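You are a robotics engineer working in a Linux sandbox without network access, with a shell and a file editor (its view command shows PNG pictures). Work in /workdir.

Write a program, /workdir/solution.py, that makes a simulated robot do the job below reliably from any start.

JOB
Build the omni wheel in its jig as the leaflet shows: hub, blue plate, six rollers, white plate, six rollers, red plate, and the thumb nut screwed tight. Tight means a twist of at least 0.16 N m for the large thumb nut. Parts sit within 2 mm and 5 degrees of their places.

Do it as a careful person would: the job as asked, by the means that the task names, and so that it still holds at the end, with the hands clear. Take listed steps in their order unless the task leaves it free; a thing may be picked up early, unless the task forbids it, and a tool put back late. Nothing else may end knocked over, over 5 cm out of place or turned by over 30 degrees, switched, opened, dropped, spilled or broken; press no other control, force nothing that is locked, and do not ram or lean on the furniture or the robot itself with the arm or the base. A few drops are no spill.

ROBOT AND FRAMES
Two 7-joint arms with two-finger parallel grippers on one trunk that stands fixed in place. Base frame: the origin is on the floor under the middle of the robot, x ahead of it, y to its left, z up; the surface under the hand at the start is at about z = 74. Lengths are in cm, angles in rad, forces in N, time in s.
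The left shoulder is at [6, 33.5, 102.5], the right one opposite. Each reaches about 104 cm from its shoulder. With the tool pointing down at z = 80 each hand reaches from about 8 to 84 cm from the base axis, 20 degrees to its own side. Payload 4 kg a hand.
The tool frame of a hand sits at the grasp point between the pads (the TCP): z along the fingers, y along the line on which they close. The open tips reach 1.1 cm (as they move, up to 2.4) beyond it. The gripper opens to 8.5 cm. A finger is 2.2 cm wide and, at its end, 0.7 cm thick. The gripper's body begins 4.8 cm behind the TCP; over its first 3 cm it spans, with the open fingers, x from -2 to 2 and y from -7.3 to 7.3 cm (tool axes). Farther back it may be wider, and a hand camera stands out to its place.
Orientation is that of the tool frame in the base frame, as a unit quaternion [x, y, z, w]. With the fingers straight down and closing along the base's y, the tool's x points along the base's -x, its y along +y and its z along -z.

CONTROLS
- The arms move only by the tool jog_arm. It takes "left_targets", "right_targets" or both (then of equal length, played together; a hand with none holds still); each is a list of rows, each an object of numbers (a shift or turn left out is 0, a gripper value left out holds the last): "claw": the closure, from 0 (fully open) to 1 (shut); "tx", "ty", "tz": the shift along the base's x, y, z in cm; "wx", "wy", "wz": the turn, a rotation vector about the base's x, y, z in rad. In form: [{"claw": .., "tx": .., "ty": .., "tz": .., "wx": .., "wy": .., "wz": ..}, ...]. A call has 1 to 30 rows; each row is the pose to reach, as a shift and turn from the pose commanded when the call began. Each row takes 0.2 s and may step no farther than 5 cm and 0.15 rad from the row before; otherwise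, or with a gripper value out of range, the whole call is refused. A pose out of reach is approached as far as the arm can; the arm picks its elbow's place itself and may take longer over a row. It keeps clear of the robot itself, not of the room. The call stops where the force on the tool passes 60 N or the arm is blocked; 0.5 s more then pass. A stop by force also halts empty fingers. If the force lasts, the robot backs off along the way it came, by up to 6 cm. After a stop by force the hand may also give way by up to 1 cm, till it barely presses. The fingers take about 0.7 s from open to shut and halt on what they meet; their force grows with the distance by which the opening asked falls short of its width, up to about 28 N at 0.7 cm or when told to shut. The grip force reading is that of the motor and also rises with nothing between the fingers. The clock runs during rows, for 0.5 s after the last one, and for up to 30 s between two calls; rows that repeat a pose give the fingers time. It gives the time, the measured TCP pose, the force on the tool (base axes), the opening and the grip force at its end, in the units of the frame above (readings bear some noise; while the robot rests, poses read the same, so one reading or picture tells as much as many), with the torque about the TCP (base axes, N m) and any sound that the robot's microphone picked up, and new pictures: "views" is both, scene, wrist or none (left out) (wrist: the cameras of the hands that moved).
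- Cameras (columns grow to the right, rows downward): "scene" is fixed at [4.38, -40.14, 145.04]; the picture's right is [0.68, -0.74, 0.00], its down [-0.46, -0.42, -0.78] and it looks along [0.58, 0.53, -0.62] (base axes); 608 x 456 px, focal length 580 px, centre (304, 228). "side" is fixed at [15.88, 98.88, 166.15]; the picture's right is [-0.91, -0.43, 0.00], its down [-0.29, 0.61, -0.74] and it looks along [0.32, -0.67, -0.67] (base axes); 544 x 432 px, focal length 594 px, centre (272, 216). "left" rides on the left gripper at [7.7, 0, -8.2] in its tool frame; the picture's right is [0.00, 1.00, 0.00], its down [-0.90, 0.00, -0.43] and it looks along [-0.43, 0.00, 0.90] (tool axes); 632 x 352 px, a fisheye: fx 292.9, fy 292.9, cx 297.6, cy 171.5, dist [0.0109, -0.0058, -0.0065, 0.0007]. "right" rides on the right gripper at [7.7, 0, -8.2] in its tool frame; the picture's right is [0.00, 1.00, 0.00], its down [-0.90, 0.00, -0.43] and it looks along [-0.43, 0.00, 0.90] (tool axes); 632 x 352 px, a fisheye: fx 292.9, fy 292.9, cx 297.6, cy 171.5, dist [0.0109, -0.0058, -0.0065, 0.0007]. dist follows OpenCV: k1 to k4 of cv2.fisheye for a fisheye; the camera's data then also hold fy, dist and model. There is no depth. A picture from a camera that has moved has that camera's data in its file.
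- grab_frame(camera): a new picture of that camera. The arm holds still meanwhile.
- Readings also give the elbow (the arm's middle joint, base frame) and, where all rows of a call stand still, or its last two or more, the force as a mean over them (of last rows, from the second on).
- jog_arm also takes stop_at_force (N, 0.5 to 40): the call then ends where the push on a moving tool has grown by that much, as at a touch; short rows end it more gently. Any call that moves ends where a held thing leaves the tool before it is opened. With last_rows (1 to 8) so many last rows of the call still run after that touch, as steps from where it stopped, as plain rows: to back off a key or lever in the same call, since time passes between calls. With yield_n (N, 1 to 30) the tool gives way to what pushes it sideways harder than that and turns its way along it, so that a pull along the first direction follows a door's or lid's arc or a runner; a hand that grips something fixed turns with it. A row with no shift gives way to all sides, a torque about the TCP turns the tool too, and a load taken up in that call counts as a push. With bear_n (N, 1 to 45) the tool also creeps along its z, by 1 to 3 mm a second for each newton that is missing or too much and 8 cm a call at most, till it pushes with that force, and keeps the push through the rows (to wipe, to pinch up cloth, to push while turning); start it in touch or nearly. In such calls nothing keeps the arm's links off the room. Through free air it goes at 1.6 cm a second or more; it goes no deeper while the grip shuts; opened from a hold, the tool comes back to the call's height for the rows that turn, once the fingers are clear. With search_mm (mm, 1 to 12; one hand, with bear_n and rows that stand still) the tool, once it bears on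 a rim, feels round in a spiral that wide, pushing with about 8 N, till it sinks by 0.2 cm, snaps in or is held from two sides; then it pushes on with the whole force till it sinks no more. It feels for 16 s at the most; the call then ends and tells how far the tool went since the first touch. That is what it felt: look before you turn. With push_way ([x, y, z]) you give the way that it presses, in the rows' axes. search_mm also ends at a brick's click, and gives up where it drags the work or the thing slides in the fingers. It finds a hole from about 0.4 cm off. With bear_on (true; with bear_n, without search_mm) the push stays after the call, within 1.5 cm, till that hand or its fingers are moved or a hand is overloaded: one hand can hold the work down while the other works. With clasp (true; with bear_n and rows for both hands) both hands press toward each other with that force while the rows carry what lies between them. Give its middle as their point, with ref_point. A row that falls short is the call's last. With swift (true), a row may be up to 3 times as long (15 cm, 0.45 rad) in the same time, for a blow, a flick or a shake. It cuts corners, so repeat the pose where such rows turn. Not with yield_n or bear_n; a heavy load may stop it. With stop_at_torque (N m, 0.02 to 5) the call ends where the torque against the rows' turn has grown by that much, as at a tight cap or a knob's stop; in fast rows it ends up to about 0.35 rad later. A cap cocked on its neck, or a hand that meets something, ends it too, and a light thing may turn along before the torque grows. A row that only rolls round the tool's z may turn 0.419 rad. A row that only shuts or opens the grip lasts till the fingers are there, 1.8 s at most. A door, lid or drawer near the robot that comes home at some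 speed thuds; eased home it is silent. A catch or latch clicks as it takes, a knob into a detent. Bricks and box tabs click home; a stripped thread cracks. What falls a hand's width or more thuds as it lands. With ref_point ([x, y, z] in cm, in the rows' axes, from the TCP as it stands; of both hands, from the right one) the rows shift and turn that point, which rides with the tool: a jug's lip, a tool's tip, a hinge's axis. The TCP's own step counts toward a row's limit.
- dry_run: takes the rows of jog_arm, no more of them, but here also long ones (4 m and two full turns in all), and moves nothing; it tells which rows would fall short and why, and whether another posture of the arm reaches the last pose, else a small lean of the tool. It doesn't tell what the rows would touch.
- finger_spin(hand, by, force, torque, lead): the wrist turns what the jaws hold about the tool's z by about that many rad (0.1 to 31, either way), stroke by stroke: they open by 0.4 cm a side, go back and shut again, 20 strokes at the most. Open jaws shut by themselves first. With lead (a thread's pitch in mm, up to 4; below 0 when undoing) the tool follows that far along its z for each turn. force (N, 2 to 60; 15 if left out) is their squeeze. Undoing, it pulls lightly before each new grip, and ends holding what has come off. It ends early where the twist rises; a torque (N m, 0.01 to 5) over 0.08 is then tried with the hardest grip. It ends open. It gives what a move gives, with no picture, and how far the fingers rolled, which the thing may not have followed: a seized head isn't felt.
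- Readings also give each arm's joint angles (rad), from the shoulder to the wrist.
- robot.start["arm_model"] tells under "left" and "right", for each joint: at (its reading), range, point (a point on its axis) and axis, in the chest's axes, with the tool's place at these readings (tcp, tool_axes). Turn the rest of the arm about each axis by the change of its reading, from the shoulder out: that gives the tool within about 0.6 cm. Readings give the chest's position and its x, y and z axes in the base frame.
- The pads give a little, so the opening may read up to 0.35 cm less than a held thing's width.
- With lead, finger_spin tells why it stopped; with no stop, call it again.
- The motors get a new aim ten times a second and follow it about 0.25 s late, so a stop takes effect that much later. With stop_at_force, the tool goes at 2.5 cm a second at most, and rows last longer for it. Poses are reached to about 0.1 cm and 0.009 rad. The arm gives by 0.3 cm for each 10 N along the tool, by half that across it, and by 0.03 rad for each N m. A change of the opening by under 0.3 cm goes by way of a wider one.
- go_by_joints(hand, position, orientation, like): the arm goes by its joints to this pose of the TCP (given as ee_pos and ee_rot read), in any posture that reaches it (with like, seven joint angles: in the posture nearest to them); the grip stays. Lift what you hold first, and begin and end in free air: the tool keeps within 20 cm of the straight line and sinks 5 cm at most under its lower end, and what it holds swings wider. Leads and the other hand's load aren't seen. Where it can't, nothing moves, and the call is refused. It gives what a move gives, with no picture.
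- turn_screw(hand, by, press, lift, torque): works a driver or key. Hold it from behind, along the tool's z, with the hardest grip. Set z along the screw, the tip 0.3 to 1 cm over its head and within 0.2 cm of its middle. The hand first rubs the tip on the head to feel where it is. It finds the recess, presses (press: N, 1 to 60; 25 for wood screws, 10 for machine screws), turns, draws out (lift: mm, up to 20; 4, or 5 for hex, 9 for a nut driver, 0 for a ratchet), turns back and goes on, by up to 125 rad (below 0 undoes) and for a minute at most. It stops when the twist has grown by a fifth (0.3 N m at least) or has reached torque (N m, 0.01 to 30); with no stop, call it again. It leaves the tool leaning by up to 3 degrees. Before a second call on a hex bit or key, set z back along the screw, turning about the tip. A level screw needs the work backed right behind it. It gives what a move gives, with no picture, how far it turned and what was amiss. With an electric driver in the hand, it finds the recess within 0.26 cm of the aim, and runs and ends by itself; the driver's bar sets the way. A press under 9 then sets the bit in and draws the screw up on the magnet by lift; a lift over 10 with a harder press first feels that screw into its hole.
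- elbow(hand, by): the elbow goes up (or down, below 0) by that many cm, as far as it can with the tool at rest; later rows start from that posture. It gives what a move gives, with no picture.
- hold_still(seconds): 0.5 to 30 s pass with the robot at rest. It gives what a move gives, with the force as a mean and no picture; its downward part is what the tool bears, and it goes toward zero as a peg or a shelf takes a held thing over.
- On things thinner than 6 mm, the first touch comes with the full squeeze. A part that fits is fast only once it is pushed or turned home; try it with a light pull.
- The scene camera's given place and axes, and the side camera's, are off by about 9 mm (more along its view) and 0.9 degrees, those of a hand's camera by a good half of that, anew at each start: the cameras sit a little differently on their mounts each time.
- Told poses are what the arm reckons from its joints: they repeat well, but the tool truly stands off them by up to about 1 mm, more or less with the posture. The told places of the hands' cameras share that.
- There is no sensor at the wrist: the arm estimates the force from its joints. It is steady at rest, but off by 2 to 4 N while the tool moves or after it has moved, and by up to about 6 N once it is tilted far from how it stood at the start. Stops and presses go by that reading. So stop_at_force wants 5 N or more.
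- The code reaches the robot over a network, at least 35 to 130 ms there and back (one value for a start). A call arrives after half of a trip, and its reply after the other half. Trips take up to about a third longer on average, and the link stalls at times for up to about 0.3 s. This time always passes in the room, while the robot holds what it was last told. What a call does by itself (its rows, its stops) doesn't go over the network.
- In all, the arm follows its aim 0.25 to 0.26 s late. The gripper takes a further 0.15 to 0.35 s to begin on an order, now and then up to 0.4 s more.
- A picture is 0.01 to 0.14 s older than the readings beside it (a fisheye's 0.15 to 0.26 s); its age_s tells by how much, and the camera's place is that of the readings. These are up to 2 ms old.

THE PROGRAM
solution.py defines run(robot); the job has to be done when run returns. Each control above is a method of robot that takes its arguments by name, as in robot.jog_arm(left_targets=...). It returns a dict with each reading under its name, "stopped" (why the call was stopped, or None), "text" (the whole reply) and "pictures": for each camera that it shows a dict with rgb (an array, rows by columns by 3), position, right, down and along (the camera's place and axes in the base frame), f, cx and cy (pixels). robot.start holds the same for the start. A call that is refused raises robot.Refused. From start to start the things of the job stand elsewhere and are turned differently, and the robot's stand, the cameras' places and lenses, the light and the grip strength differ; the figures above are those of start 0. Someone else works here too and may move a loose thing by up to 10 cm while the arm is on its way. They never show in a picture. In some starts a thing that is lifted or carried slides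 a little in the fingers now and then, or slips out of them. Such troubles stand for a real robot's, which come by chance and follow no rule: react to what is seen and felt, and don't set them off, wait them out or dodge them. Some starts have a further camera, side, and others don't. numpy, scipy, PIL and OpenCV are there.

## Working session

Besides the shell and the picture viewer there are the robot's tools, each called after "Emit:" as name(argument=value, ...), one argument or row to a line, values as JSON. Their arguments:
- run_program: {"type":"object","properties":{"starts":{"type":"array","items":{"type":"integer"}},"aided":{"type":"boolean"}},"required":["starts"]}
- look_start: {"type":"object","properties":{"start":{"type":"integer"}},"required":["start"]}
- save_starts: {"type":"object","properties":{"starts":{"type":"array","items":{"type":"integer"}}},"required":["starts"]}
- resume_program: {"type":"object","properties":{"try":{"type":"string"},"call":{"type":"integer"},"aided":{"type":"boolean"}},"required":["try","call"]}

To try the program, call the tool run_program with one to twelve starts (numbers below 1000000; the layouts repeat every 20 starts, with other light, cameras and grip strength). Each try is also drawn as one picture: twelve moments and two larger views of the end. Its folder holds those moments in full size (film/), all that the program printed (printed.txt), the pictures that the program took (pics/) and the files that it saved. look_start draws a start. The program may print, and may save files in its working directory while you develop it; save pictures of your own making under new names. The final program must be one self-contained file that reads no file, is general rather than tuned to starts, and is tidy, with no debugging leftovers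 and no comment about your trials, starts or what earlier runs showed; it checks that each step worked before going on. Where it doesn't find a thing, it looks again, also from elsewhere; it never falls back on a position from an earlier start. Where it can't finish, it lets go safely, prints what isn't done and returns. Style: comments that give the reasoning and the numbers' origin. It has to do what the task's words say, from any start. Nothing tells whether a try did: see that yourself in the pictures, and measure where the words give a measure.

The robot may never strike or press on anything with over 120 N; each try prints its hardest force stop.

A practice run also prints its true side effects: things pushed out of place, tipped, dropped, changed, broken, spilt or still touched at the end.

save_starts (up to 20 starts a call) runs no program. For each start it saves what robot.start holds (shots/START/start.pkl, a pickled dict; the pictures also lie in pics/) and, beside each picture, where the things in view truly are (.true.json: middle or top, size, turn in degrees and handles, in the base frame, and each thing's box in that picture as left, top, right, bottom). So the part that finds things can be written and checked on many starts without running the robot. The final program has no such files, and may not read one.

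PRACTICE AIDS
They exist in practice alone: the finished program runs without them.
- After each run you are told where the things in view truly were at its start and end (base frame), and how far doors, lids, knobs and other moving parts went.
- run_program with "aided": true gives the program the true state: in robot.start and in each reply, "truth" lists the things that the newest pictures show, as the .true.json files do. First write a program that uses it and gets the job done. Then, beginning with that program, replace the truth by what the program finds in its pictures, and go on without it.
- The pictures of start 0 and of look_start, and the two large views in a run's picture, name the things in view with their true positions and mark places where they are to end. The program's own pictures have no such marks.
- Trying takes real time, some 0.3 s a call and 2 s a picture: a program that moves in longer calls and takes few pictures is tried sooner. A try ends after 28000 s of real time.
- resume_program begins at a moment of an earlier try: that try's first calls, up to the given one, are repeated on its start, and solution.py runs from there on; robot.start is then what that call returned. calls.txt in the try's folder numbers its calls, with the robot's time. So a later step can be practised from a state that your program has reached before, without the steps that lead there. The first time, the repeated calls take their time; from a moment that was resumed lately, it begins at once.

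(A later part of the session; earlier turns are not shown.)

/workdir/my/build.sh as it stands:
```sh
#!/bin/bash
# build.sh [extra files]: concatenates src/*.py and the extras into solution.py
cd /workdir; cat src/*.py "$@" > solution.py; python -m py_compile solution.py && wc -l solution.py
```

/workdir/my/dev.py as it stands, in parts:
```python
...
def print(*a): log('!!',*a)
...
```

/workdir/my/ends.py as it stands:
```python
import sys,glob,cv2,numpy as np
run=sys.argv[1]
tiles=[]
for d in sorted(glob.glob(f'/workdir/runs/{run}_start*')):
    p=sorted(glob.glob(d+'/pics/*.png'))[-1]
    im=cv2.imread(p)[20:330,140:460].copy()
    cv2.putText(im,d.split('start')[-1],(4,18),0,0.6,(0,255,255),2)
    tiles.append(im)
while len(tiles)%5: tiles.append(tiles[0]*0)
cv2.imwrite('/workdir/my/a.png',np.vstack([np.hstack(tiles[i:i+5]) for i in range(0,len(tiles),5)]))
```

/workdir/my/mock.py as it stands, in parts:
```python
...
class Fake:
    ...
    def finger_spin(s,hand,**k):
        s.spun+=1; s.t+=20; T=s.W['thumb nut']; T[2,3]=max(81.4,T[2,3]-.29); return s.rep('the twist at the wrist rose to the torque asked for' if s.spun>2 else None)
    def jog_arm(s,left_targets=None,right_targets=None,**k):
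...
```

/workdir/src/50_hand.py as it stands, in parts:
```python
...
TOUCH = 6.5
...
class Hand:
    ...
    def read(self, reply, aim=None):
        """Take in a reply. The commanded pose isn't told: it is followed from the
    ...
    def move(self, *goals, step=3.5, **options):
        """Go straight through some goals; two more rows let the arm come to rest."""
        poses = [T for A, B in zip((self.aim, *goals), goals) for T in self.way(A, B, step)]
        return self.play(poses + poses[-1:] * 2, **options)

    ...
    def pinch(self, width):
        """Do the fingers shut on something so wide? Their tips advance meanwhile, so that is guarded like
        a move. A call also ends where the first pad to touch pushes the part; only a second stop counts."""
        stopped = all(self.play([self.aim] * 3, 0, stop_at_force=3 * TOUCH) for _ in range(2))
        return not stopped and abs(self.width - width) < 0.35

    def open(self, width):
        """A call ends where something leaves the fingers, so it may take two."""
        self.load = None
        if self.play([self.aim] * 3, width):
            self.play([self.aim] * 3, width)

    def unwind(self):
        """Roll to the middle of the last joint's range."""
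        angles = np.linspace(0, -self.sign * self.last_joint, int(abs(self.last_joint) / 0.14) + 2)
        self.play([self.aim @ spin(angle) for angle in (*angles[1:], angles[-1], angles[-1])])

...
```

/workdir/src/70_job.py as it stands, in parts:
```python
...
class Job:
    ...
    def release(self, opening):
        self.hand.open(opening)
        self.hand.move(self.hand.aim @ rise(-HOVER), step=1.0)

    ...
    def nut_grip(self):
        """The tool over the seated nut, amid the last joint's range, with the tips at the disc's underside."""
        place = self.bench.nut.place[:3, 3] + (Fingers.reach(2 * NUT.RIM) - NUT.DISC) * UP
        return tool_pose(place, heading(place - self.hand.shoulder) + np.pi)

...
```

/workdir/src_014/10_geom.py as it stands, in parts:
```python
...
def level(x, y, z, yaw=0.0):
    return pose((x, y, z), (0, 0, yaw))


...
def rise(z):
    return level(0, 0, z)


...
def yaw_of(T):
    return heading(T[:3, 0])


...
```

```bash
cd /workdir; python my/ends.py 020; ls runs/020_start113/pics/*left.png | xargs -n1 basename | tr '\n' ' '; echo; cat my/lib.py; cat my/dev.py
```

```text
000_left.png 013_left.png 016_left.png 019_left.png 021_left.png 024_left.png 026_left.png 031_left.png 044_left.png 046_left.png 048_left.png 103_left.png 106_left.png 108_left.png 111_left.png 113_left.png 143_left.png 159_left.png 264_left.png 266_left.png 297_left.png 299_left.png 301_left.png 303_left.png 306_left.png 349_left.png 359_left.png 463_left.png 465_left.png 509_left.png 525_left.png 527_left.png 529_left.png 534_left.png 547_left.png 549_left.png 551_left.png 553_left.png 
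import glob,pickle
for f in sorted(glob.glob('/workdir/src/*.py')): exec(compile(open(f).read(),f,'exec'))
np.set_printoptions(suppress=True,precision=3,linewidth=170)
def load(run):
    S=pickle.load(open(f'/workdir/runs/{run}/shots.pkl','rb')); V=[]
    for s in S:
        v=View(s['pic'],TOLD_MOUNT,s['read'][s['cam']+'_grip_width']); v.tag=s['tag']; v.hand=s['cam']; v.raw=s['pic']['rgb']; V.append(v)
    return V
def calib(V):
    for h in ('left','right'):
        m,sh=calibrate([v for v in V if v.hand==h and v.tag=='jig'])
        for v in V:
            if v.hand==h: v.mount=m
    return V
def crop(v,uv,size=500,pad=12,pts=None):
    m=(uv.min(0)+uv.max(0))/2; h=(uv.max(0)-uv.min(0)).max()/2+pad; s=size/2/h
    A=np.array([[s,0,size/2-s*m[0]],[0,s,size/2-s*m[1]]]); im=cv2.warpAffine(np.clip(getattr(v,'raw',v.rgb),0,255).astype(np.uint8),A,(size,size),flags=cv2.INTER_CUBIC)
    for u in (uv if pts is None else pts)@A[:,:2].T+A[:,2]: cv2.circle(im,tuple(np.round(u*16).astype(int)),16,(0,255,0),-1,cv2.LINE_AA,4)
    return im
def sheet(ims,cols,out='/workdir/my/a.png'):
    ims=list(ims)
    while len(ims)%cols: ims.append(ims[0]*0)
    cv2.imwrite(out,np.vstack([np.hstack(ims[r*cols:r*cols+cols]) for r in range(len(ims)//cols)])[...,::-1])
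STS=(0,2,4,5,6,10,11,13,15,18)
def load2(run):
    S=pickle.load(open(f'/workdir/runs/{run}/shots.pkl','rb')); V={}
    M={s['cam']:s['mount'] for s in S}
    for s in S:
        v=View(s['pic'],M[s['cam']],s['width']); v.hand=s['cam']; v.raw=s['pic']['rgb']; v.truth=s['truth']; v.things=s['things']; v.n=s['n']; V[s['n']]=v
    return V
def P(T): return f'{T[:3,3].round(2)} y{np.degrees(yaw_of(T)):.1f} t{np.degrees(tilt_of(T)):.1f}'
def D(T): return f'{(10*T[:3,3]).round(2)}mm {np.degrees(turn_of(T)).round(1)}'
def pics(run,ns,cols=2):
    V=load2(run); ims=[]
    for n in ns:
        im=np.array(V[n].raw,np.uint8).copy(); cv2.putText(im,str(n),(5,20),0,.6,(255,255,0),2); ims.append(im)
    sheet(ims,cols)
def job_at(run,n=None):
    """A Job with the beliefs that the run had at picture n."""
    S=pickle.load(open(f'/workdir/runs/{run}/shots.pkl','rb')); s=S[-1] if n is None else [q for q in S if q['n']==n][0]
    class R: start=pickle.load(open(f"/workdir/shots/{int(run.split('start')[1])%20}/start.pkl",'rb'))
    j=Job(R)
    for t,q in zip(j.bench.things,s['things']): _,t.place,t.lost,t.racked,t.seated=q
    for h in j.hands: h.aim=h.tool=h.home
    return j
def scatter(sets,xr,yr,size=420):
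    im=np.full((size,size,3),255,np.uint8)
    f=lambda x,y:(int((x-xr[0])/(xr[1]-xr[0])*(size-1)),int((yr[1]-y)/(yr[1]-yr[0])*(size-1)))
    for x in np.linspace(*xr,6): cv2.line(im,f(x,yr[0]),f(x,yr[1]),(210,)*3); cv2.putText(im,f'{x:.3g}',np.add(f(x,yr[0]),(2,-3)),0,.35,(0,0,0))
    for y in np.linspace(*yr,6): cv2.line(im,f(xr[0],y),f(xr[1],y),(210,)*3); cv2.putText(im,f'{y:.3g}',np.add(f(xr[0],y),(2,11)),0,.35,(0,0,0))
    for X,Y,c in sets:
        for x,y in zip(X,Y): cv2.circle(im,f(x,y),2,c,-1)
    return im

# ---- development only
import pickle, time
np.set_printoptions(suppress=True, precision=2, linewidth=200)
LOG=open('log.txt','w'); SHOTS=[]; NCALL=[0]; TRUTH={}; JOB=[]; NOW=[0]
def log(*a):
    _print(f'[{NCALL[0]}]',*[f'{x:.2f}' if isinstance(x,(float,np.floating)) else x for x in a],file=LOG,flush=True)
import builtins; _print=builtins.print
def print(*a): log('!!',*a)
def V3(v,f='.2f'): return '('+','.join(format(x,f) for x in v)+')'
def P(T): return f'{V3(T[:3,3])} y{np.degrees(yaw_of(T)):.1f} t{np.degrees(tilt_of(T)):.1f}' if T is not None else None
def D(T): return f'{V3(10*T[:3,3],".1f")}mm{V3(np.degrees(turn_of(T)),".1f")}'
class Spy:
    def __init__(s,r): s.r=r; s.start=r.start; s.Refused=r.Refused
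    def __getattr__(s,n):
        f=getattr(s.r,n)
        def g(**k):
            NCALL[0]+=1; r=f(**k); NOW[0]=r.get('time_s',NOW[0])
            if 'truth' in r: TRUTH['now']=r['truth']
            keys=('time_s','left_','right_','chest','left joints allow','right joints allow')
            t=' '.join(l for l in r['text'].split('\n') if not l.startswith(keys)).split('; the commanded')[0].replace('the force on the tool changed by as much as was asked','FORCE')
            if n!='grab_frame' and t.strip(): log('   >',n,t[:300])
            return r
        return g
def look(self):
    pic=self.robot.grab_frame(camera=self.side)["pictures"][self.side]; v=View(pic,self.mount,self.width); v.n=NCALL[0]
    SHOTS.append(dict(n=NCALL[0],cam=self.side,pic=pic,width=self.width,mount=self.mount,truth=TRUTH.get('now'),hold=self.hold,load=self.load and self.load.name,
       things=[(t.name,t.place,t.lost,t.racked,t.seated) for t in JOB[0].bench.things]))
    return v
Hand.look=look
NAMES={'hub':'hex hub','blu':'lower plate','whi':'middle plate','red':'upper plate','rol':'roller'}
def terr(t,T=None):
    T=t.place if T is None else T
    c=[q for q in TRUTH.get('now') or [] if q['name']==NAMES.get(t.name[:3])]
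    if not c or T is None: return ''
    m=apply(T,(0,0,3.2 if t.shape is HUB else -getattr(t.shape,'thick',0)/2)); q=min(c,key=lambda q:norm(m-q['centre']))
    return f"err{V3(10*(m-q['centre']),'.0f')} tt{q['tilt']}"
def hook(cls,name,after=None,before=None):
    f=getattr(cls,name,None)
    if f is None: return
    def g(self,*a,**k):
        b=before(self,*a,**k) if before else None
        r=f(self,*a,**k)
        if after: after(self,r,b,*a,**k)
        return r
    setattr(cls,name,g)
LAST={}
hook(Job,'__init__',lambda s,*a:JOB.append(s))
hook(Job,'step',before=lambda s:log('==',s.undone()[:1],f'{NOW[0]:.0f}s'))
hook(Job,'survey',lambda s,*a:log('survey',[round(h.mount_share,2) for h in s.hands]))
hook(Bench,'measure',lambda s,r,b,t,*a,**k:LAST.__setitem__(t,r))
hook(Bench,'update',lambda s,r,b,t,p,sh,*a:LAST.__setitem__(t,(p,sh)))
for _n in ('spot','spot_fallen'): hook(Bench,_n,lambda s,r,b,t,*a,n=_n:log(n,t.name,r[1]>MET,float(r[1]),P(r[0]),terr(t,r[0])))
hook(Bench,'refine',lambda s,r,b,t,v:log('refine',t.name,LAST[t][1],P(LAST[t][0]),terr(t)))
hook(Job,'sight',lambda s,r,*a:log('grip',s.hand.side,f'lean{np.degrees(tilt_of(r[0]@DOWN)):.0f} roll{s.hand.roll(r[0]):.1f} hold{V3(r[1][:3,3])}'))
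hook(Hand,'pinch',lambda s,*a:log('width',s.width))
SET=[]
hook(Hand,'read',lambda s,*a,**k:SET.append((s.tool,s.aim)))
def _s0(s,g,*a): SET.clear(); SET.append((s.tool,s.aim))
hook(Hand,'settle',lambda s,r,b,g,*a:log('settle',*[V3(10*(T-g)[:3,3],'.1f')+'a'+V3(10*(A-g)[:3,3],'.1f') for T,A in SET]),_s0)
hook(Job,'look_at_load',lambda s,r,b:log('held',LAST[s.hand.load][1],V3(10*(s.hand.hold-b)[:3,3],'.1f'),V3(np.degrees(turn_of(s.hand.hold@inv(b))),'.1f'),terr(s.hand.load),'base',LAST[s.bench.base_of(s.hand.load)][1]),lambda s:s.hand.hold)
hook(Job,'insert',lambda s,r,b,g:log('insert',r,V3(10*(s.hand.tool-g)[:3,3],'.1f'),f'lean{np.degrees(tilt_of(g@DOWN)):.0f}'))
def _chk(s,r,b,t):
    seat=min((q@w for q in s.seats(t) for w in turns(2 if t.shape is ROLLER else 12)),key=lambda T:norm(T-LAST[t][0]))
    log('check',t.name,r,LAST[t][1],D(inv(seat)@LAST[t][0]),terr(t,seat),f'twist{np.degrees(s.twist()):.1f}')
hook(Bench,'in_seat',_chk)
hook(Job,'set_aside',lambda s,*a:log('aside',P(s.hand.tool@DOWN)))
def undo(j):
    h=j.hand; j.travel(j.nut_grip()@rise(-HOVER),3.95); j.grasp(j.bench.nut,j.nut_grip(),3.15); M=[]
    for k in range(30):
        r=h.read(h.robot.jog_arm(**{h.side+'_targets':[dict(wz=.03)]})); M.append(r[h.side+'_moment'][2])
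    M=np.reshape(M,(-1,3)).mean(1); log('undo',M[-2:].mean()-M)
    h.read(h.robot.finger_spin(hand=h.side,by=3,lead=1.5,torque=.22)); h.unwind(); j.straighten(); j.withdraw()
_run=run
def run(robot):
    t=time.process_time()
    try:
        _run(Spy(robot))
        if 'truth' in robot.start and JOB[0].straight: undo(JOB[0])
    finally:
        pickle.dump(SHOTS,open('shots.pkl','wb')); log('cpu',time.process_time()-t,'pics',len(SHOTS))
```

View /workdir/my/a.png

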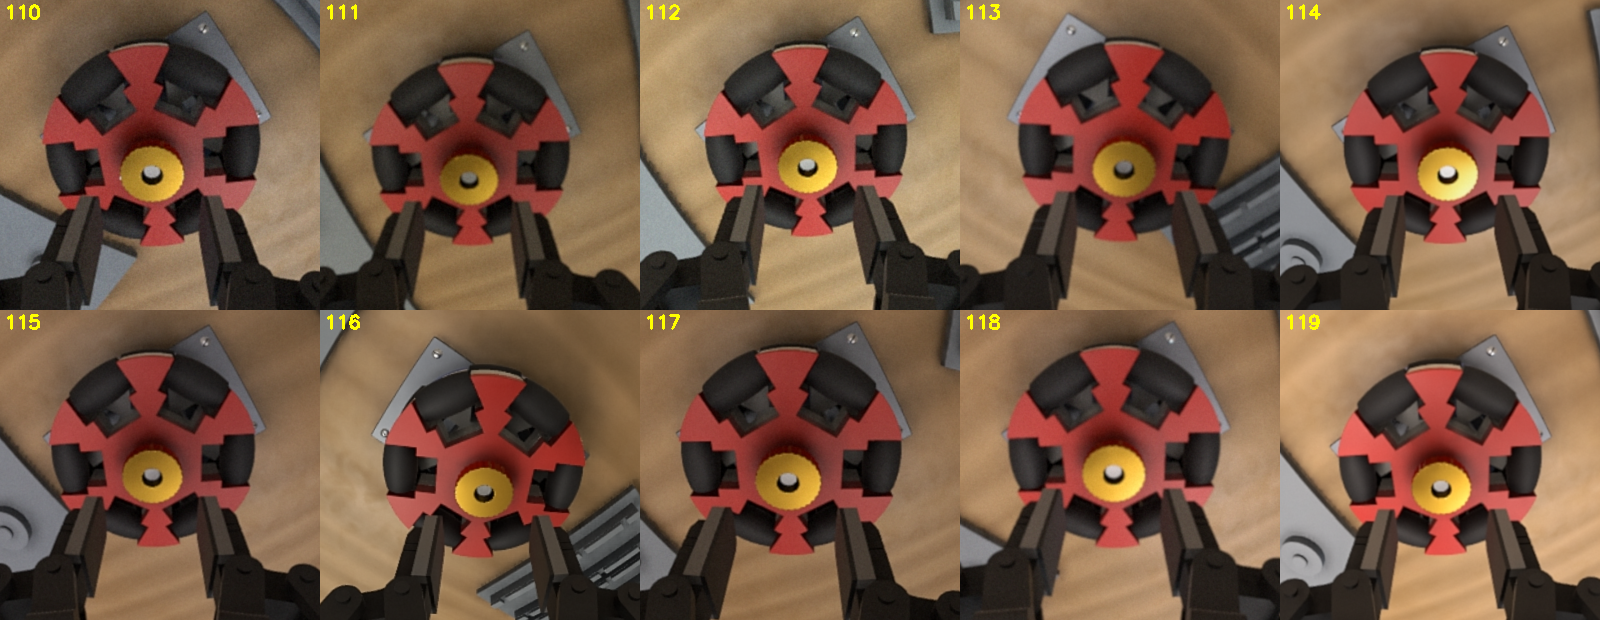

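```bash
cd /workdir && cp -r src src_020 && my/build.sh my/dev.py
```

```text
1869 solution.py
```

Emit:
run_program(
  starts=[113,107,109,114,117,105],
  aided=true,
)

```text
start 113: the program ran to its end; ended at 1060 s after 532 calls; force stops 0; side effects: none; picture: runs/021_start113/film.png
truly, at the start (base frame, cm): hex hub middle [59.8, 5.9, 77.6], turned -173.0 degrees; lower plate middle [57.2, 21.9, 76.5], turned -88.0 degrees; roller middle [63.7, -28.2, 76.2], turned 160.0 degrees; roller middle [59.4, -26.6, 76.2], turned 160.0 degrees; roller middle [55.1, -25.0, 76.2], turned 160.0 degrees; roller middle [50.8, -23.4, 76.2], turned 160.0 degrees; roller middle [65.8, -22.6, 76.2], turned 160.0 degrees; roller middle [61.5, -21.0, 76.2], turned 160.0 degrees; middle plate middle [56.8, 35.5, 77.2], turned -88.0 degrees; roller middle [57.1, -19.4, 76.2], turned 160.0 degrees; roller middle [52.8, -17.8, 76.2], turned 160.0 degrees; roller middle [67.9, -16.9, 76.2], turned 160.0 degrees; roller middle [63.5, -15.3, 76.2], turned 160.0 degrees; roller middle [59.2, -13.7, 76.2], turned 160.0 degrees; roller middle [54.9, -12.1, 76.2], turned 160.0 degrees; upper plate middle [70.2, 22.3, 76.4], turned -88.0 degrees
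truly, at the end (base frame, cm): hex hub middle [59.5, 0.0, 77.7], turned -150.0 degrees; lower plate middle [59.5, 0.0, 76.3], turned -90.0 degrees; roller middle [55.0, -2.6, 76.5], turned -150.0 degrees; roller middle [64.0, 2.6, 76.5], turned -150.0 degrees; roller middle [63.9, -2.6, 76.5], turned -30.0 degrees; roller middle [55.1, 2.5, 76.5], turned 150.0 degrees; roller middle [59.5, 5.1, 76.5], turned -90.0 degrees; roller middle [59.5, -5.2, 76.5], turned 90.0 degrees; middle plate middle [59.5, 0.0, 78.0], turned -150.0 degrees; roller middle [54.3, 0.0, 78.9], turned -180.0 degrees; roller middle [64.6, 0.0, 78.9], turned 180.0 degrees; roller middle [62.1, -4.4, 78.9], turned 120.0 degrees; roller middle [56.9, 4.4, 78.9], turned 120.0 degrees; roller middle [62.1, 4.5, 78.9], turned -120.0 degrees; roller middle [56.9, -4.5, 78.9], turned -120.0 degrees; upper plate middle [59.5, 0.0, 79.6], turned -90.0 degrees

start 107: the program ran to its end; ended at 748 s after 365 calls; force stops 0; side effects: none; picture: runs/021_start107/film.png
truly, at the start (base frame, cm): hex hub middle [73.3, 46.8, 77.2], turned -26.0 degrees; lower plate middle [48.7, 25.1, 76.5], turned -73.0 degrees; roller middle [53.9, -23.2, 76.2], turned 156.0 degrees; roller middle [49.7, -21.4, 76.2], turned 156.0 degrees; roller middle [45.5, -19.5, 76.2], turned 156.0 degrees; roller middle [41.3, -17.6, 76.2], turned 156.0 degrees; roller middle [56.3, -17.7, 76.2], turned 156.0 degrees; roller middle [52.1, -15.9, 76.2], turned 156.0 degrees; middle plate middle [44.8, 38.2, 77.2], turned -73.0 degrees; roller middle [47.9, -14.0, 76.2], turned 156.0 degrees; roller middle [43.7, -12.2, 76.2], turned 156.0 degrees; roller middle [58.8, -12.3, 76.2], turned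 156.0 degrees; roller middle [54.6, -10.4, 76.2], turned 156.0 degrees; roller middle [50.4, -8.5, 76.2], turned 156.0 degrees; roller middle [46.1, -6.7, 76.2], turned 156.0 degrees; upper plate middle [61.2, 28.9, 76.4], turned -73.0 degrees
truly, at the end (base frame, cm): hex hub middle [59.5, 5.0, 77.7], turned -90.0 degrees; lower plate middle [59.5, 5.1, 76.3], turned -90.0 degrees; roller middle [64.0, 2.5, 76.5], turned 149.0 degrees; roller middle [55.1, 7.7, 76.5], turned 150.0 degrees; roller middle [55.1, 2.5, 76.5], turned -150.0 degrees; roller middle [64.0, 7.6, 76.5], turned -150.0 degrees; roller middle [59.5, 0.0, 76.5], turned 90.0 degrees; roller middle [59.5, 10.2, 76.5], turned 89.0 degrees; middle plate middle [59.5, 5.1, 78.0], turned -90.0 degrees; roller middle [54.4, 5.1, 78.9], turned 180.0 degrees; roller middle [64.7, 5.1, 78.9], turned 180.0 degrees; roller middle [62.1, 0.6, 78.9], turned -60.0 degrees; roller middle [57.0, 9.5, 78.9], turned 120.0 degrees; roller middle [62.1, 9.5, 78.9], turned -120.0 degrees; roller middle [56.9, 0.6, 78.9], turned -120.0 degrees; upper plate middle [59.5, 5.1, 79.6], turned -90.0 degrees

start 109: the program ran to its end; ended at 778 s after 368 calls; force stops 0; side effects: none; picture: runs/021_start109/film.png
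truly, at the start (base frame, cm): hex hub middle [69.9, 7.8, 77.2], turned 58.0 degrees; lower plate middle [52.2, 22.7, 76.5], turned -91.0 degrees; roller middle [63.2, -21.6, 76.2], turned -167.0 degrees; roller middle [58.7, -22.7, 76.2], turned -167.0 degrees; roller middle [54.3, -23.7, 76.2], turned -167.0 degrees; roller middle [49.8, -24.7, 76.2], turned -167.0 degrees; roller middle [61.9, -15.8, 76.2], turned -167.0 degrees; roller middle [57.4, -16.8, 76.2], turned -167.0 degrees; middle plate middle [52.4, 36.3, 77.2], turned -91.0 degrees; roller middle [52.9, -17.8, 76.2], turned -167.0 degrees; roller middle [48.4, -18.9, 76.2], turned -167.0 degrees; roller middle [60.5, -9.9, 76.2], turned -167.0 degrees; roller middle [56.1, -11.0, 76.2], turned -167.0 degrees; roller middle [51.6, -12.0, 76.2], turned -167.0 degrees; roller middle [47.1, -13.0, 76.2], turned -167.0 degrees; upper plate middle [65.2, 22.6, 76.4], turned -91.0 degrees
truly, at the end (base frame, cm): hex hub middle [59.5, 5.0, 77.7], turned 30.0 degrees; lower plate middle [59.5, 5.0, 76.3], turned -90.0 degrees; roller middle [64.0, 7.6, 76.5], turned -150.0 degrees; roller middle [55.0, 2.5, 76.5], turned 30.0 degrees; roller middle [59.6, 10.2, 76.5], turned -90.0 degrees; roller middle [59.5, -0.1, 76.5], turned 90.0 degrees; roller middle [64.0, 2.5, 76.5], turned -30.0 degrees; roller middle [55.1, 7.7, 76.5], turned 149.0 degrees; middle plate middle [59.5, 5.0, 78.0], turned -90.0 degrees; roller middle [62.1, 9.5, 78.9], turned -120.0 degrees; roller middle [64.7, 5.0, 78.9], turned 0.0 degrees; roller middle [54.3, 5.0, 78.9], turned 180.0 degrees; roller middle [56.9, 0.6, 78.9], turned -121.0 degrees; roller middle [62.1, 0.5, 78.9], turned 120.0 degrees; roller middle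 [57.0, 9.5, 78.9], turned 120.0 degrees; upper plate middle [59.5, 5.0, 79.6], turned -90.0 degrees

start 114: the program ran to its end; ended at 767 s after 387 calls; force stops 0; side effects: none; picture: runs/021_start114/film.png
truly, at the start (base frame, cm): hex hub middle [72.0, 1.0, 77.2], turned 28.0 degrees; lower plate middle [55.1, 19.1, 76.5], turned -87.0 degrees; roller middle [57.3, -28.1, 76.2], turned 169.0 degrees; roller middle [52.7, -27.2, 76.2], turned 169.0 degrees; roller middle [48.2, -26.4, 76.2], turned 169.0 degrees; roller middle [43.7, -25.6, 76.2], turned 169.0 degrees; roller middle [58.4, -22.2, 76.2], turned 169.0 degrees; roller middle [53.8, -21.3, 76.2], turned 169.0 degrees; middle plate middle [54.4, 32.7, 77.2], turned -87.0 degrees; roller middle [49.3, -20.5, 76.2], turned 169.0 degrees; roller middle [44.8, -19.7, 76.2], turned 169.0 degrees; roller middle [59.5, -16.3, 76.2], turned 169.0 degrees; roller middle [54.9, -15.4, 76.2], turned 169.0 degrees; roller middle [50.4, -14.6, 76.2], turned 169.0 degrees; roller middle [45.9, -13.8, 76.2], turned 169.0 degrees; upper plate middle [68.1, 19.8, 76.4], turned -87.0 degrees
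truly, at the end (base frame, cm): hex hub middle [59.5, 0.0, 77.7], turned 30.0 degrees; lower plate middle [59.5, 0.0, 76.3], turned -90.0 degrees; roller middle [55.0, -2.6, 76.5], turned -150.0 degrees; roller middle [64.0, 2.6, 76.5], turned 30.0 degrees; roller middle [63.9, -2.5, 76.5], turned 150.0 degrees; roller middle [55.1, 2.6, 76.5], turned 150.0 degrees; roller middle [59.5, 5.2, 76.5], turned -90.0 degrees; roller middle [59.5, -5.1, 76.5], turned -90.0 degrees; middle plate middle [59.5, 0.0, 78.0], turned -90.0 degrees; roller middle [64.6, 0.0, 78.9], turned 0.0 degrees; roller middle [54.4, 0.1, 78.9], turned 179.0 degrees; roller middle [62.1, 4.4, 78.9], turned -120.0 degrees; roller middle [62.1, -4.4, 78.9], turned 120.0 degrees; roller middle [57.0, 4.5, 78.9], turned 120.0 degrees; roller middle [56.9, -4.4, 78.9], turned -120.0 degrees; upper plate middle [59.5, 0.0, 79.6], turned -90.0 degrees

start 117: the program ran to its end; ended at 774 s after 385 calls; force stops 0; side effects: none; picture: runs/021_start117/film.png
truly, at the start (base frame, cm): hex hub middle [49.8, -1.5, 77.2], turned 100.0 degrees; lower plate middle [57.6, 21.9, 76.5], turned -88.0 degrees; roller middle [62.9, -33.6, 76.2], turned 144.0 degrees; roller middle [59.1, -30.9, 76.2], turned 144.0 degrees; roller middle [55.4, -28.2, 76.2], turned 144.0 degrees; roller middle [51.7, -25.5, 76.2], turned 144.0 degrees; roller middle [66.4, -28.8, 76.2], turned 144.0 degrees; roller middle [62.7, -26.1, 76.2], turned 144.0 degrees; middle plate middle [57.2, 35.5, 77.2], turned -88.0 degrees; roller middle [59.0, -23.4, 76.2], turned 144.0 degrees; roller middle [55.3, -20.6, 76.2], turned 144.0 degrees; roller middle [69.9, -23.9, 76.2], turned 144.0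 degrees; roller middle [66.2, -21.2, 76.2], turned 144.0 degrees; roller middle [62.5, -18.5, 76.2], turned 144.0 degrees; roller middle [58.8, -15.8, 76.2], turned 144.0 degrees; upper plate middle [70.6, 22.4, 76.4], turned -88.0 degrees
truly, at the end (base frame, cm): hex hub middle [59.5, 0.0, 77.7], turned 90.0 degrees; lower plate middle [59.5, 0.0, 76.3], turned -90.0 degrees; roller middle [63.9, -2.6, 76.5], turned 150.0 degrees; roller middle [55.0, 2.6, 76.5], turned 150.0 degrees; roller middle [55.0, -2.5, 76.5], turned -150.0 degrees; roller middle [63.9, 2.5, 76.5], turned -151.0 degrees; roller middle [59.5, -5.2, 76.5], turned 90.0 degrees; roller middle [59.5, 5.1, 76.5], turned 90.0 degrees; middle plate middle [59.5, 0.0, 78.0], turned -90.0 degrees; roller middle [54.3, 0.0, 78.9], turned 179.0 degrees; roller middle [64.6, 0.0, 78.9], turned 180.0 degrees; roller middle [62.0, -4.5, 78.9], turned 120.0 degrees; roller middle [56.9, 4.5, 78.9], turned 120.0 degrees; roller middle [62.0, 4.5, 78.9], turned -121.0 degrees; roller middle [56.9, -4.5, 78.9], turned -120.0 degrees; upper plate middle [59.5, 0.0, 79.6], turned -90.0 degrees

start 105: the program ran to its end; ended at 889 s after 467 calls; force stops 0; side effects: none; picture: runs/021_start105/film.png
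truly, at the start (base frame, cm): hex hub middle [70.0, 8.6, 77.2], turned 63.0 degrees; lower plate middle [49.8, 29.4, 76.5], turned -92.0 degrees; roller middle [61.2, -18.0, 76.2], turned -168.0 degrees; roller middle [56.7, -19.0, 76.2], turned -168.0 degrees; roller middle [52.2, -19.9, 76.2], turned -168.0 degrees; roller middle [47.7, -20.9, 76.2], turned -168.0 degrees; roller middle [59.9, -12.1, 76.2], turned -168.0 degrees; roller middle [55.4, -13.1, 76.2], turned -168.0 degrees; middle plate middle [50.1, 43.0, 77.2], turned -92.0 degrees; roller middle [50.9, -14.1, 76.2], turned -168.0 degrees; roller middle [46.4, -15.1, 76.2], turned -168.0 degrees; roller middle [58.6, -6.3, 76.2], turned -168.0 degrees; roller middle [54.1, -7.2, 76.2], turned -168.0 degrees; roller middle [49.6, -8.2, 76.2], turned -168.0 degrees; roller middle [45.1, -9.2, 76.2], turned -168.0 degrees; upper plate middle [62.8, 29.0, 76.4], turned -92.0 degrees
truly, at the end (base frame, cm): hex hub middle [59.5, 10.0, 77.7], turned 30.0 degrees; lower plate middle [59.5, 10.0, 76.3], turned -90.0 degrees; roller middle [55.0, 7.5, 76.5], turned -150.0 degrees; roller middle [59.4, 4.9, 76.5], turned -90.0 degrees; roller middle [63.9, 7.4, 76.5], turned 149.0 degrees; roller middle [55.0, 12.6, 76.5], turned 149.0 degrees; roller middle [64.0, 12.5, 76.5], turned -151.0 degrees; roller middle [59.5, 15.2, 76.5], turned -90.0 degrees; middle plate middle [59.5, 10.0, 78.0], turned -151.0 degrees; roller middle [54.3, 10.1, 78.9], turned -1.0 degrees; roller middle [56.9, 5.6, 78.9], turned -120.0 degrees; roller middle [62.0, 5.5, 78.9], turned 119.0 degrees; roller middle [56.9, 14.5, 78.9], turned 120.0 degrees; roller middle [62.1, 14.5, 78.9], turned -121.0 degrees; roller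 middle [64.7, 10.0, 78.9], turned 179.0 degrees; upper plate middle [59.5, 10.0, 79.6], turned -90.0 degrees
```

```bash
cd /workdir && cp final_candidate_1.py solution.py; grep -E '!!|undo|survey' runs/021_start*/log.txt | cut -c10-170; echo; sed -n 1,60p runs/021_start113/log.txt | cut -c1-190
```

```text
start105/log.txt:[17] survey [np.float64(0.96), np.float64(0.93)]
start105/log.txt:[76] !! blue plate: the grip missed
start105/log.txt:[423] !! The wheel is built and its nut is tight.
start105/log.txt:[456] undo [-0.04  0.01  0.12  0.15  0.11  0.02  0.   -0.02 -0.04  0.04]
start107/log.txt:[17] survey [np.float64(0.96), np.float64(0.95)]
start107/log.txt:[321] !! The wheel is built and its nut is tight.
start107/log.txt:[354] undo [-0.    0.3   0.18  0.25  0.05  0.02 -0.05  0.04 -0.03  0.03]
start109/log.txt:[17] survey [np.float64(0.94), np.float64(0.92)]
start109/log.txt:[324] !! The wheel is built and its nut is tight.
start109/log.txt:[357] undo [-0.1  -0.    0.09  0.17  0.12  0.   -0.14 -0.18 -0.02  0.01]
start113/log.txt:[17] survey [np.float64(0.92), np.float64(0.95)]
start113/log.txt:[75] !! blue plate: the grip missed
start113/log.txt:[254] !! white plate: the grip missed
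start113/log.txt:[463] !! tightening: the nut does not show on the stud
start113/log.txt:[488] !! The wheel is built and its nut is tight.
start113/log.txt:[521] undo [ 0.13  0.33  0.31  0.11  0.18  0.22  0.    0.03 -0.08  0.08]
start114/log.txt:[17] survey [np.float64(0.92), np.float64(0.94)]
start114/log.txt:[349] !! The wheel is built and its nut is tight.
start114/log.txt:[382] undo [ 0.04  0.27  0.21  0.16  0.04  0.   -0.04 -0.07  0.04 -0.04]
start117/log.txt:[17] survey [np.float64(0.95), np.float64(0.94)]
start117/log.txt:[341] !! The wheel is built and its nut is tight.
start117/log.txt:[374] undo [-0.07  0.12  0.1  -0.    0.    0.12  0.16  0.1  -0.02  0.02]

[17] spot leaflet True 0.98 (77.55,-12.97,74.48) y-0.2 t0.3 
[17] spot jig True 0.85 (59.36,-0.03,74.36) y90.0 t0.1 
[17] spot rack True 0.87 (59.12,-20.19,76.27) y69.7 t0.0 
[17] spot blue plate True 0.83 (57.04,21.87,77.02) y31.7 t0.3 err(-2,-0,0) tt0
[17] spot white plate True 0.90 (56.63,35.45,78.49) y1.6 t0.1 err(-2,-1,1) tt0
[17] spot red plate True 0.83 (70.05,22.23,76.88) y1.8 t0.7 err(-2,-1,0) tt0
[17] spot tray True 0.89 (63.01,28.83,74.93) y91.7 t0.2 
[17] spot thumb nut True 0.88 (71.15,5.99,75.22) y-0.0 t1.0 
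[17] spot hub True 0.74 (59.62,5.91,74.31) y66.3 t0.7 err(-1,0,-1) tt0
[17] survey [np.float64(0.92), np.float64(0.95)]
[17] == ['hub'] 30s
[21] refine hub 0.81 (59.70,5.75,74.46) y65.0 t0.3 err(-1,-2,1) tt0
[21] grip left lean0 roll1.1 hold(-0.00,-0.00,4.97)
[23] width 1.89
[23] == ['hub'] 52s
[25] held 0.58 (1.4,-0.1,-1.4) (0.4,1.1,-0.0) err(-1,-3,1) tt0 base 0.96
[32] settle (0.4,-0.5,-0.2)a(0.0,0.0,0.0) (0.4,-0.6,-0.3)a(-0.2,0.3,0.1) (-0.2,-0.2,1.1)a(-0.5,0.7,0.3) (-0.3,0.4,0.0)a(-0.3,0.8,-0.4) (-0.2,0.6,0.2)a(-0.1,0.6,-0.4) (0.1,0.6,0.3)a(-0.0,0.3,
[33]    > jog_arm stopped in row 9 (left hand): FORCE
[34]    > jog_arm the left tool went since the first touch: [-0.13, -0.02, -0.72] stopped in row 3 (left hand): it sank and bears again, or is held from two sides
[35]    > jog_arm stopped in row 4 (left hand): FORCE
[36]    > jog_arm the left tool went since the first touch: [-0.01, -0.01, 0.0]
[38]    > jog_arm the left tool went since the first touch: [0.04, -0.06, 0.02]
[38] insert True (-0.6,-1.5,3.6) lean1
[41] check hub True 0.85 (-0.0,-1.5,1.2)mm(-0.1,0.0,-0.1) err(1,-1,-1) tt0 twist0.0
[41] == ['blue plate'] 110s
[45] refine blue plate 0.98 (57.20,21.73,77.00) y31.6 t0.1 err(0,-2,0) tt0
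[45] grip left lean0 roll1.3 hold(-0.00,-0.00,1.07)
[51] settle (0.3,0.7,0.1)a(0.0,0.0,0.0) (-0.3,-0.6,-0.1)a(-0.2,-0.4,-0.1) (0.5,0.5,0.2)a(0.0,-0.1,-0.1) (-0.2,-0.4,-0.3)a(-0.3,-0.4,-0.2) (-0.0,-0.3,-0.1)a(-0.1,-0.2,-0.0)
[61] settle (0.1,0.5,0.2)a(0.0,0.0,0.0) (0.1,0.5,0.2)a(-0.1,-0.3,-0.1) (-0.6,-0.3,-0.2)a(-0.1,-0.5,-0.3) (-0.5,-0.2,0.0)a(0.2,-0.3,-0.2) (0.9,0.4,0.1)a(0.5,-0.2,-0.2) (0.2,-1.0,-0.2)a(-0.0,-
[65] settle (-0.1,-0.1,-0.9)a(0.0,0.0,0.0) (-0.2,0.2,0.2)a(0.0,0.0,0.5)
[68] settle (-0.2,0.1,0.3)a(0.0,0.0,0.0)
[71] settle (0.0,0.2,-0.5)a(0.0,0.0,0.0)
[75] !! blue plate: the grip missed
[75] == ['blue plate'] 155s
[81] spot_fallen blue plate True 0.89 (57.14,21.90,76.94) y31.8 t0.1 err(-1,-0,-1) tt0
[81] check blue plate False 0.89 (88.4,202.7,2.7)mm(0.0,-0.1,1.9) err(24,-220,-3) tt0 twist0.0
[81] == ['blue plate'] 168s
[85] refine blue plate 0.99 (57.35,22.05,77.03) y31.8 t0.3 err(2,1,0) tt0
[85] grip left lean0 roll4.4 hold(-0.00,-0.00,1.07)
[91] settle (0.3,0.2,0.1)a(0.0,0.0,0.0) (0.4,0.1,0.3)a(-0.2,-0.1,-0.1) (-0.3,-1.0,-0.6)a(-0.4,-0.2,-0.2) (0.4,0.3,0.4)a(-0.2,0.4,0.1) (0.3,0.1,0.4)a(-0.4,0.2,-0.1)
[103] settle (-0.8,-0.2,-0.0)a(0.0,0.0,0.0) (0.5,0.2,0.2)a(0.5,0.1,0.0) (0.4,0.3,0.1)a(0.2,-0.0,-0.1) (-0.9,-0.5,0.3)a(-0.1,-0.2,-0.2) (-0.2,0.7,-0.8)a(0.4,0.1,-0.3) (0.7,0.3,0.2)a(0.5,-0.3,
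[112] settle (-0.8,-0.2,-0.0)a(0.0,0.0,0.0) (-0.2,0.6,-0.1)a(0.5,0.1,0.0) (1.0,0.1,-0.3)a(0.6,-0.3,0.1) (-0.7,-0.5,-0.3)a(0.0,-0.4,0.3) (0.1,0.5,0.2)a(0.5,-0.1,0.4) (0.2,-0.6,-0.0)a(0.4,-0.4
[115] width 5.48
[115] == ['blue plate'] 210s
[117] held 0.93 (-0.8,-0.1,-0.4) (0.0,0.1,-0.0) err(1,2,-0) tt0 base 0.85
[118] settle (-0.0,0.2,-0.1)a(0.0,0.0,0.0)
[119]    > jog_arm stopped in row 10 (left hand): FORCE
[120]    > jog_arm the left tool went since the first touch: [-0.08, -0.03, -3.98] stopped in row 3 (left hand): it sank and bears again, or is held from two sides
[121] insert True (-0.9,-1.0,1.9) lean0
[124] check blue plate True 0.97 (0.2,-0.0,1.4)mm(-0.1,0.2,0.0) err(2,1,-1) tt0 twist0.0
[124] == ['roller 1'] 229s
[128] refine roller 1 0.68 (63.63,-28.21,76.25) y69.7 t0.0 err(-1,-0,0) tt90
[128] grip right lean0 roll2.0 hold(-0.00,0.00,1.86)
[130] width 2.12
[130] == ['roller 1'] 247s
[132] held 0.88 (0.1,-0.0,-0.1) (-0.0,-0.1,-0.2) err(-0,-1,0) tt90 base 0.93
[138] settle (-0.4,0.6,0.6)a(0.0,0.0,0.0) (-0.3,0.6,0.8)a(-0.3,0.6,0.8) (0.5,-0.2,-0.4)a(-0.1,0.3,0.3) (0.5,-0.1,-0.2)a(-0.4,0.4,0.6) (-0.9,-0.2,-0.3)a(-0.7,0.4,0.7) (0.2,-0.1,-0.3)a(-0.2,0.
[139] insert True (0.2,0.2,7.8) lean0
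[142] check roller 1 True 0.66 (-0.0,-0.1,0.1)mm(0.0,-0.1,1.1) err(-0,-0,0) tt90 twist0.1
[142] == ['roller 2'] 263s
```

```bash
cd /workdir && ls my; grep -h -A1 finger_spin runs/021_start105/log.txt runs/021_start117/log.txt | cut -c1-260; sed -n '/thumb nut.\]/,$p' runs/021_start113/log.txt | cut -c1-200 | head -50
```

```text
a.png
b.png
base_x.py
build.sh
c.png
c1.py
cal.pkl
cam.py
d1.py
d2.py
d3.py
d90.py
dev.py
drops.pkl
e.py
e1.py
e2.py
e3.py
e4.py
e5.py
e6.py
e7.py
ed.py
ends.py
f1.py
f1_0.pkl
f1_1.pkl
f2.pkl
f2.py
f3.py
fit.py
found.pkl
found2.pkl
g1.py
g2.py
g3.py
g4.py
g5.py
g6.py
h1.py
h2.py
head.py
held.pkl
known.py
leaf.pkl
lib.py
mock.py
mont.py
n1.py
n2.py
n3.py
n4.py
nutcol.pkl
o0
o1
o1.py
p1.py
p2.py
p3.py
p4.py
r1.py
r2.py
r2_0.pkl
r2_1.pkl
r3.py
r4.py
s1.py
s2.py
s3.py
scenes0.png
scenes1.png
seq.py
sm.sh
st.py
stress.py
stress2.py
stress3.py
t1.py
t2.py
t3.py
t4.py
t5.py
t6.py
t7.py
t8.py
t9.py
tr.py
w1.py
x0.npy
x1.py
x2.py
x3.py
x4.py
[400]    > finger_spin fingers rolled: 12.008 strokes: 5
[402] refine thumb nut 0.91 (59.49,10.06,81.82) y28.9 t1.2 
--
[404]    > finger_spin fingers rolled: 12.008 strokes: 5
[406] refine thumb nut 0.88 (59.49,10.06,81.49) y28.9 t1.1 
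--
[408]    > finger_spin fingers rolled: 5.917 strokes: 4 stopped: the twist at the wrist rose to the torque asked for
[410] refine thumb nut 0.85 (59.52,10.06,81.41) y28.9 t0.9 
--
[412]    > finger_spin fingers rolled: 0.157 strokes: 2 stopped: the twist at the wrist rose to the torque asked for
[414] refine thumb nut 0.83 (59.50,10.03,81.42) y28.9 t1.3 
--
[457]    > finger_spin fingers rolled: 0.663 strokes: 2 stopped: the twist at the wrist rose to the torque asked for
[460] refine red plate 0.99 (59.51,10.00,80.11) y-1.5 t0.3 err(0,0,1) tt0
--
[318]    > finger_spin fingers rolled: 12.008 strokes: 5
[320] refine thumb nut 0.90 (59.44,-0.00,81.93) y29.8 t1.0 
--
[322]    > finger_spin fingers rolled: 12.008 strokes: 5
[324] refine thumb nut 0.81 (59.44,-0.01,81.64) y29.8 t1.4 
--
[326]    > finger_spin fingers rolled: 5.864 strokes: 4 stopped: the twist at the wrist rose to the torque asked for
[328] refine thumb nut 0.82 (59.43,0.01,81.46) y29.8 t1.3 
--
[330]    > finger_spin fingers rolled: 0.035 strokes: 2 stopped: the twist at the wrist rose to the torque asked for
[332] refine thumb nut 0.85 (59.46,0.00,81.52) y29.8 t0.5 
--
[375]    > finger_spin fingers rolled: 0.559 strokes: 2 stopped: the twist at the wrist rose to the torque asked for
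[378] refine red plate 0.97 (59.50,-0.04,80.20) y-62.2 t0.3 err(-0,-0,2) tt0
[432] == ['thumb nut'] 720s
[436] refine thumb nut 0.98 (71.23,5.90,75.30) y-0.0 t0.5 
[436] grip left lean0 roll0.9 hold(-0.00,0.00,1.39)
[438] width 3.15
[438] == ['thumb nut'] 730s
[440] held 0.76 (-2.3,-0.2,0.0) (-0.6,-0.6,0.0)  base 0.92
[445] settle (-0.5,-0.1,-0.1)a(0.0,0.0,0.0) (-0.5,-0.1,0.0)a(0.3,0.1,0.0) (0.5,-0.7,-0.6)a(0.6,0.1,0.0) (0.0,0.6,-0.3)a(0.3,0.6,0.4) (-0.1,0.1,0.1)a(0.3,0.2,0.5)
[446]    > jog_arm stopped in row 9 (left hand): FORCE
[447] insert True (-5.3,1.4,-0.5) lean1
[450] check thumb nut True 0.89 (0.2,-0.1,-0.4)mm(0.3,-1.6,-0.0)  twist-0.3
[450] == ['tightening'] 752s
[453]    > finger_spin fingers rolled: 12.008 strokes: 5
[455] refine thumb nut 0.85 (59.67,-0.06,81.87) y29.7 t1.3 
[455] check thumb nut True 0.85 (2.1,-0.9,-3.3)mm(1.3,-0.3,-0.0)  twist-0.3
[457]    > finger_spin fingers rolled: 12.008 strokes: 5
[459] refine thumb nut 0.93 (59.68,-0.09,81.58) y29.7 t1.5 
[459] check thumb nut True 0.93 (2.0,-1.3,-6.2)mm(1.5,0.1,-0.0)  twist-0.3
[461]    > finger_spin fingers rolled: 6.964 strokes: 5 stopped: the twist at the wrist rose to the torque asked for
[463] refine thumb nut 0.80 (59.73,-0.03,81.39) y29.7 t0.4 
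[463] check thumb nut False 0.80 (2.8,-1.0,-8.1)mm(0.2,0.3,-0.0)  twist-0.3
[463] !! tightening: the nut does not show on the stud
[463] == ['thumb nut'] 916s
[469] spot_fallen thumb nut True 0.86 (59.64,0.10,81.20) y29.7 t1.1 
[469] check thumb nut True 0.86 (2.7,0.6,-10.1)mm(0.8,-0.8,-0.0)  twist-0.3
[469] == ['tightening'] 931s
[473]    > finger_spin fingers rolled: 0.035 strokes: 2 stopped: the twist at the wrist rose to the torque asked for
[475] refine thumb nut 0.83 (59.73,-0.04,81.41) y29.7 t0.9 
[475] check thumb nut True 0.83 (2.7,-1.1,-7.9)mm(0.5,0.7,-0.0)  twist-0.3
[477]    > finger_spin fingers rolled: 0.035 strokes: 2 stopped: the twist at the wrist rose to the torque asked for
[479] refine thumb nut 0.84 (59.72,-0.06,81.40) y29.7 t1.0 
[479] check thumb nut True 0.84 (2.6,-1.2,-8.0)mm(0.4,0.9,-0.0)  twist-0.3
[479] == ['straightening'] 972s
[481] refine red plate 0.98 (59.75,-0.08,80.15) y-61.5 t0.3 err(3,-1,1) tt0
[481] refine thumb nut 0.90 (59.71,-0.04,81.37) y29.7 t2.1 
[483] width 3.15
[487] refine red plate 0.96 (59.73,-0.10,80.11) y-60.2 t0.2 err(2,-1,1) tt0
[487] refine thumb nut 0.90 (59.69,-0.08,81.36) y29.7 t1.1 
[488] !! The wheel is built and its nut is tight.
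[491] width 3.15
[521] undo [ 0.13  0.33  0.31  0.11  0.18  0.22  0.    0.03 -0.08  0.08]
[522]    > finger_spin fingers rolled: 0.559 strokes: 2 stopped: the twist at the wrist rose to the torque asked for
[525] refine red plate 0.97 (59.77,-0.07,80.14) y-61.3 t0.2 err(3,-1,1) tt0
[525] refine thumb nut 0.90 (59.71,-0.05,81.36) y29.7 t1.9 
[527] width 3.19
[531] refine red plate 0.97 (59.73,-0.12,80.11) y-60.0 t0.2 err(2,-1,1) tt0
[531] refine thumb nut 0.88 (59.68,-0.10,81.36) y29.7 t0.8 
[532] cpu 35.35 pics 85
```

```bash
cd /workdir && cat > my/tq.py <<'E'

# ---- development only: measure the undoing torque of a finished wheel, then of other tightenings
import pickle
def run(robot):
    j=Job(robot); h=j.hand=j.hands[1]; j.bench.nut.place=level(*WHERE,81.45); out={}
    def undo(tag,step,n):
        h.move(j.nut_grip(),step=0.45,stop_at_force=TOUCH); h.pinch(3.15); M=[]
        for k in range(n):
            r=h.read(robot.jog_arm(left_targets=[dict(wz=step)])); M.append([yaw_of(h.tool),*r['left_moment'],*r['left_ft_force']])
        out[tag]=np.array(M); pickle.dump(out,open('tq.pkl','wb'))
        j.release(3.95); h.unwind()
    h.move(rise(10)@j.nut_grip(),rise(4)@j.nut_grip(),width=3.95)
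    undo('as left',0.004,220)
    for k,tq in enumerate(TORQUES):
        for _ in range(2):
            h.move(j.nut_grip(),step=0.45,stop_at_force=TOUCH)
            r=h.read(robot.finger_spin(hand='left',by=12,lead=1.5,torque=tq)); h.unwind()
            print(tq,' '.join(l for l in r['text'].split('\n') if not l.startswith(('time_s','left','right','chest')))[:200])
        undo(f'{k}:{tq}',0.012,100)
E
(echo; echo "WHERE=(59.5,10.0); TORQUES=(0.22,0.22,0.3,0.3,0.4,0.4,0.6,1.5)") > my/tqp.py; my/build.sh my/tq.py my/tqp.py
```

```text
1809 solution.py
```

Emit:
resume_program(
  try="019_start105",
  call=369,
)

```text
start 105: the program ran to its end; ended at 2422 s after 1114 calls; force stops 0; side effects: none; picture: runs/022_start105/film.png
truly, at the start (base frame, cm): hex hub middle [70.0, 8.6, 77.2], turned 63.0 degrees; lower plate middle [49.8, 29.4, 76.5], turned -92.0 degrees; roller middle [61.2, -18.0, 76.2], turned -168.0 degrees; roller middle [56.7, -19.0, 76.2], turned -168.0 degrees; roller middle [52.2, -19.9, 76.2], turned -168.0 degrees; roller middle [47.7, -20.9, 76.2], turned -168.0 degrees; roller middle [59.9, -12.1, 76.2], turned -168.0 degrees; roller middle [55.4, -13.1, 76.2], turned -168.0 degrees; middle plate middle [50.1, 43.0, 77.2], turned -92.0 degrees; roller middle [50.9, -14.1, 76.2], turned -168.0 degrees; roller middle [46.4, -15.1, 76.2], turned -168.0 degrees; roller middle [58.6, -6.3, 76.2], turned -168.0 degrees; roller middle [54.1, -7.2, 76.2], turned -168.0 degrees; roller middle [49.6, -8.2, 76.2], turned -168.0 degrees; roller middle [45.1, -9.2, 76.2], turned -168.0 degrees; upper plate middle [62.8, 29.0, 76.4], turned -92.0 degrees
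truly, at the end (base frame, cm): hex hub middle [59.5, 10.0, 77.7], turned 33.0 degrees; lower plate middle [59.5, 10.0, 76.3], turned -88.0 degrees; roller middle [55.1, 7.3, 76.5], turned -149.0 degrees; roller middle [59.7, 4.9, 76.5], turned -88.0 degrees; roller middle [64.0, 7.6, 76.5], turned 152.0 degrees; roller middle [55.0, 12.5, 76.5], turned 152.0 degrees; roller middle [63.9, 12.7, 76.5], turned -148.0 degrees; roller middle [59.3, 15.1, 76.5], turned -88.0 degrees; middle plate middle [59.5, 10.0, 78.0], turned -148.0 degrees; roller middle [54.4, 9.9, 78.9], turned -178.0 degrees; roller middle [57.1, 5.5, 78.9], turned -118.0 degrees; roller middle [62.2, 5.6, 78.9], turned 121.0 degrees; roller middle [56.8, 14.4, 78.9], turned -58.0 degrees; roller middle [61.9, 14.5, 78.9], turned -118.0 degrees; roller middle [64.6, 10.1, 78.9], turned -178.0 degrees; upper plate middle [59.5, 10.0, 79.6], turned -88.0 degrees
0.22 fingers rolled: 0.681 strokes: 2 stopped: the twist at the wrist rose to the torque asked for
0.22 fingers rolled: 0.297 strokes: 2 stopped: the twist at the wrist rose to the torque asked for
0.22 fingers rolled: 3.857 strokes: 4 stopped: the twist at the wrist rose to the torque asked for
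0.22 fingers rolled: 0.349 strokes: 2 stopped: the twist at the wrist rose to the torque asked for
0.3 fingers rolled: 3.892 strokes: 4 stopped: the twist at the wrist rose to the torque asked for
0.3 fingers rolled: 3.892 strokes: 4 stopped: the twist at the wrist rose to the torque asked for
0.3 fingers rolled: 7.016 strokes: 7 stopped: it turns too hard, or the strokes slip, at about 0.29 N m
0.3 fingers rolled: 3.875 strokes: 4 stopped: the twist at the wrist rose to the torque asked for
0.4 fingers rolled: 10.14 strokes: 7 stopped: it turns too hard, or the strokes slip, at about 0.31 N m
0.4 fingers rolled: 4.294 strokes: 4 stopped: it turns too hard, or the strokes slip, at about 0.30 N m
0.4 fingers rolled: 4.294 strokes: 4 stopped: it turns too hard, or the strokes slip, at about 0.30 N m
0.4 fingers rolled: 4.189 strokes: 4 stopped: it turns too hard, or the strokes slip, at about 0.32 N m
0.6 fingers rolled: 10.577 strokes: 10
0.6 fingers rolled: 9.599 strokes: 8
1.5 fingers rolled: 10.577 strokes: 10
1.5 fingers rolled: 10.577 strokes: 10
```

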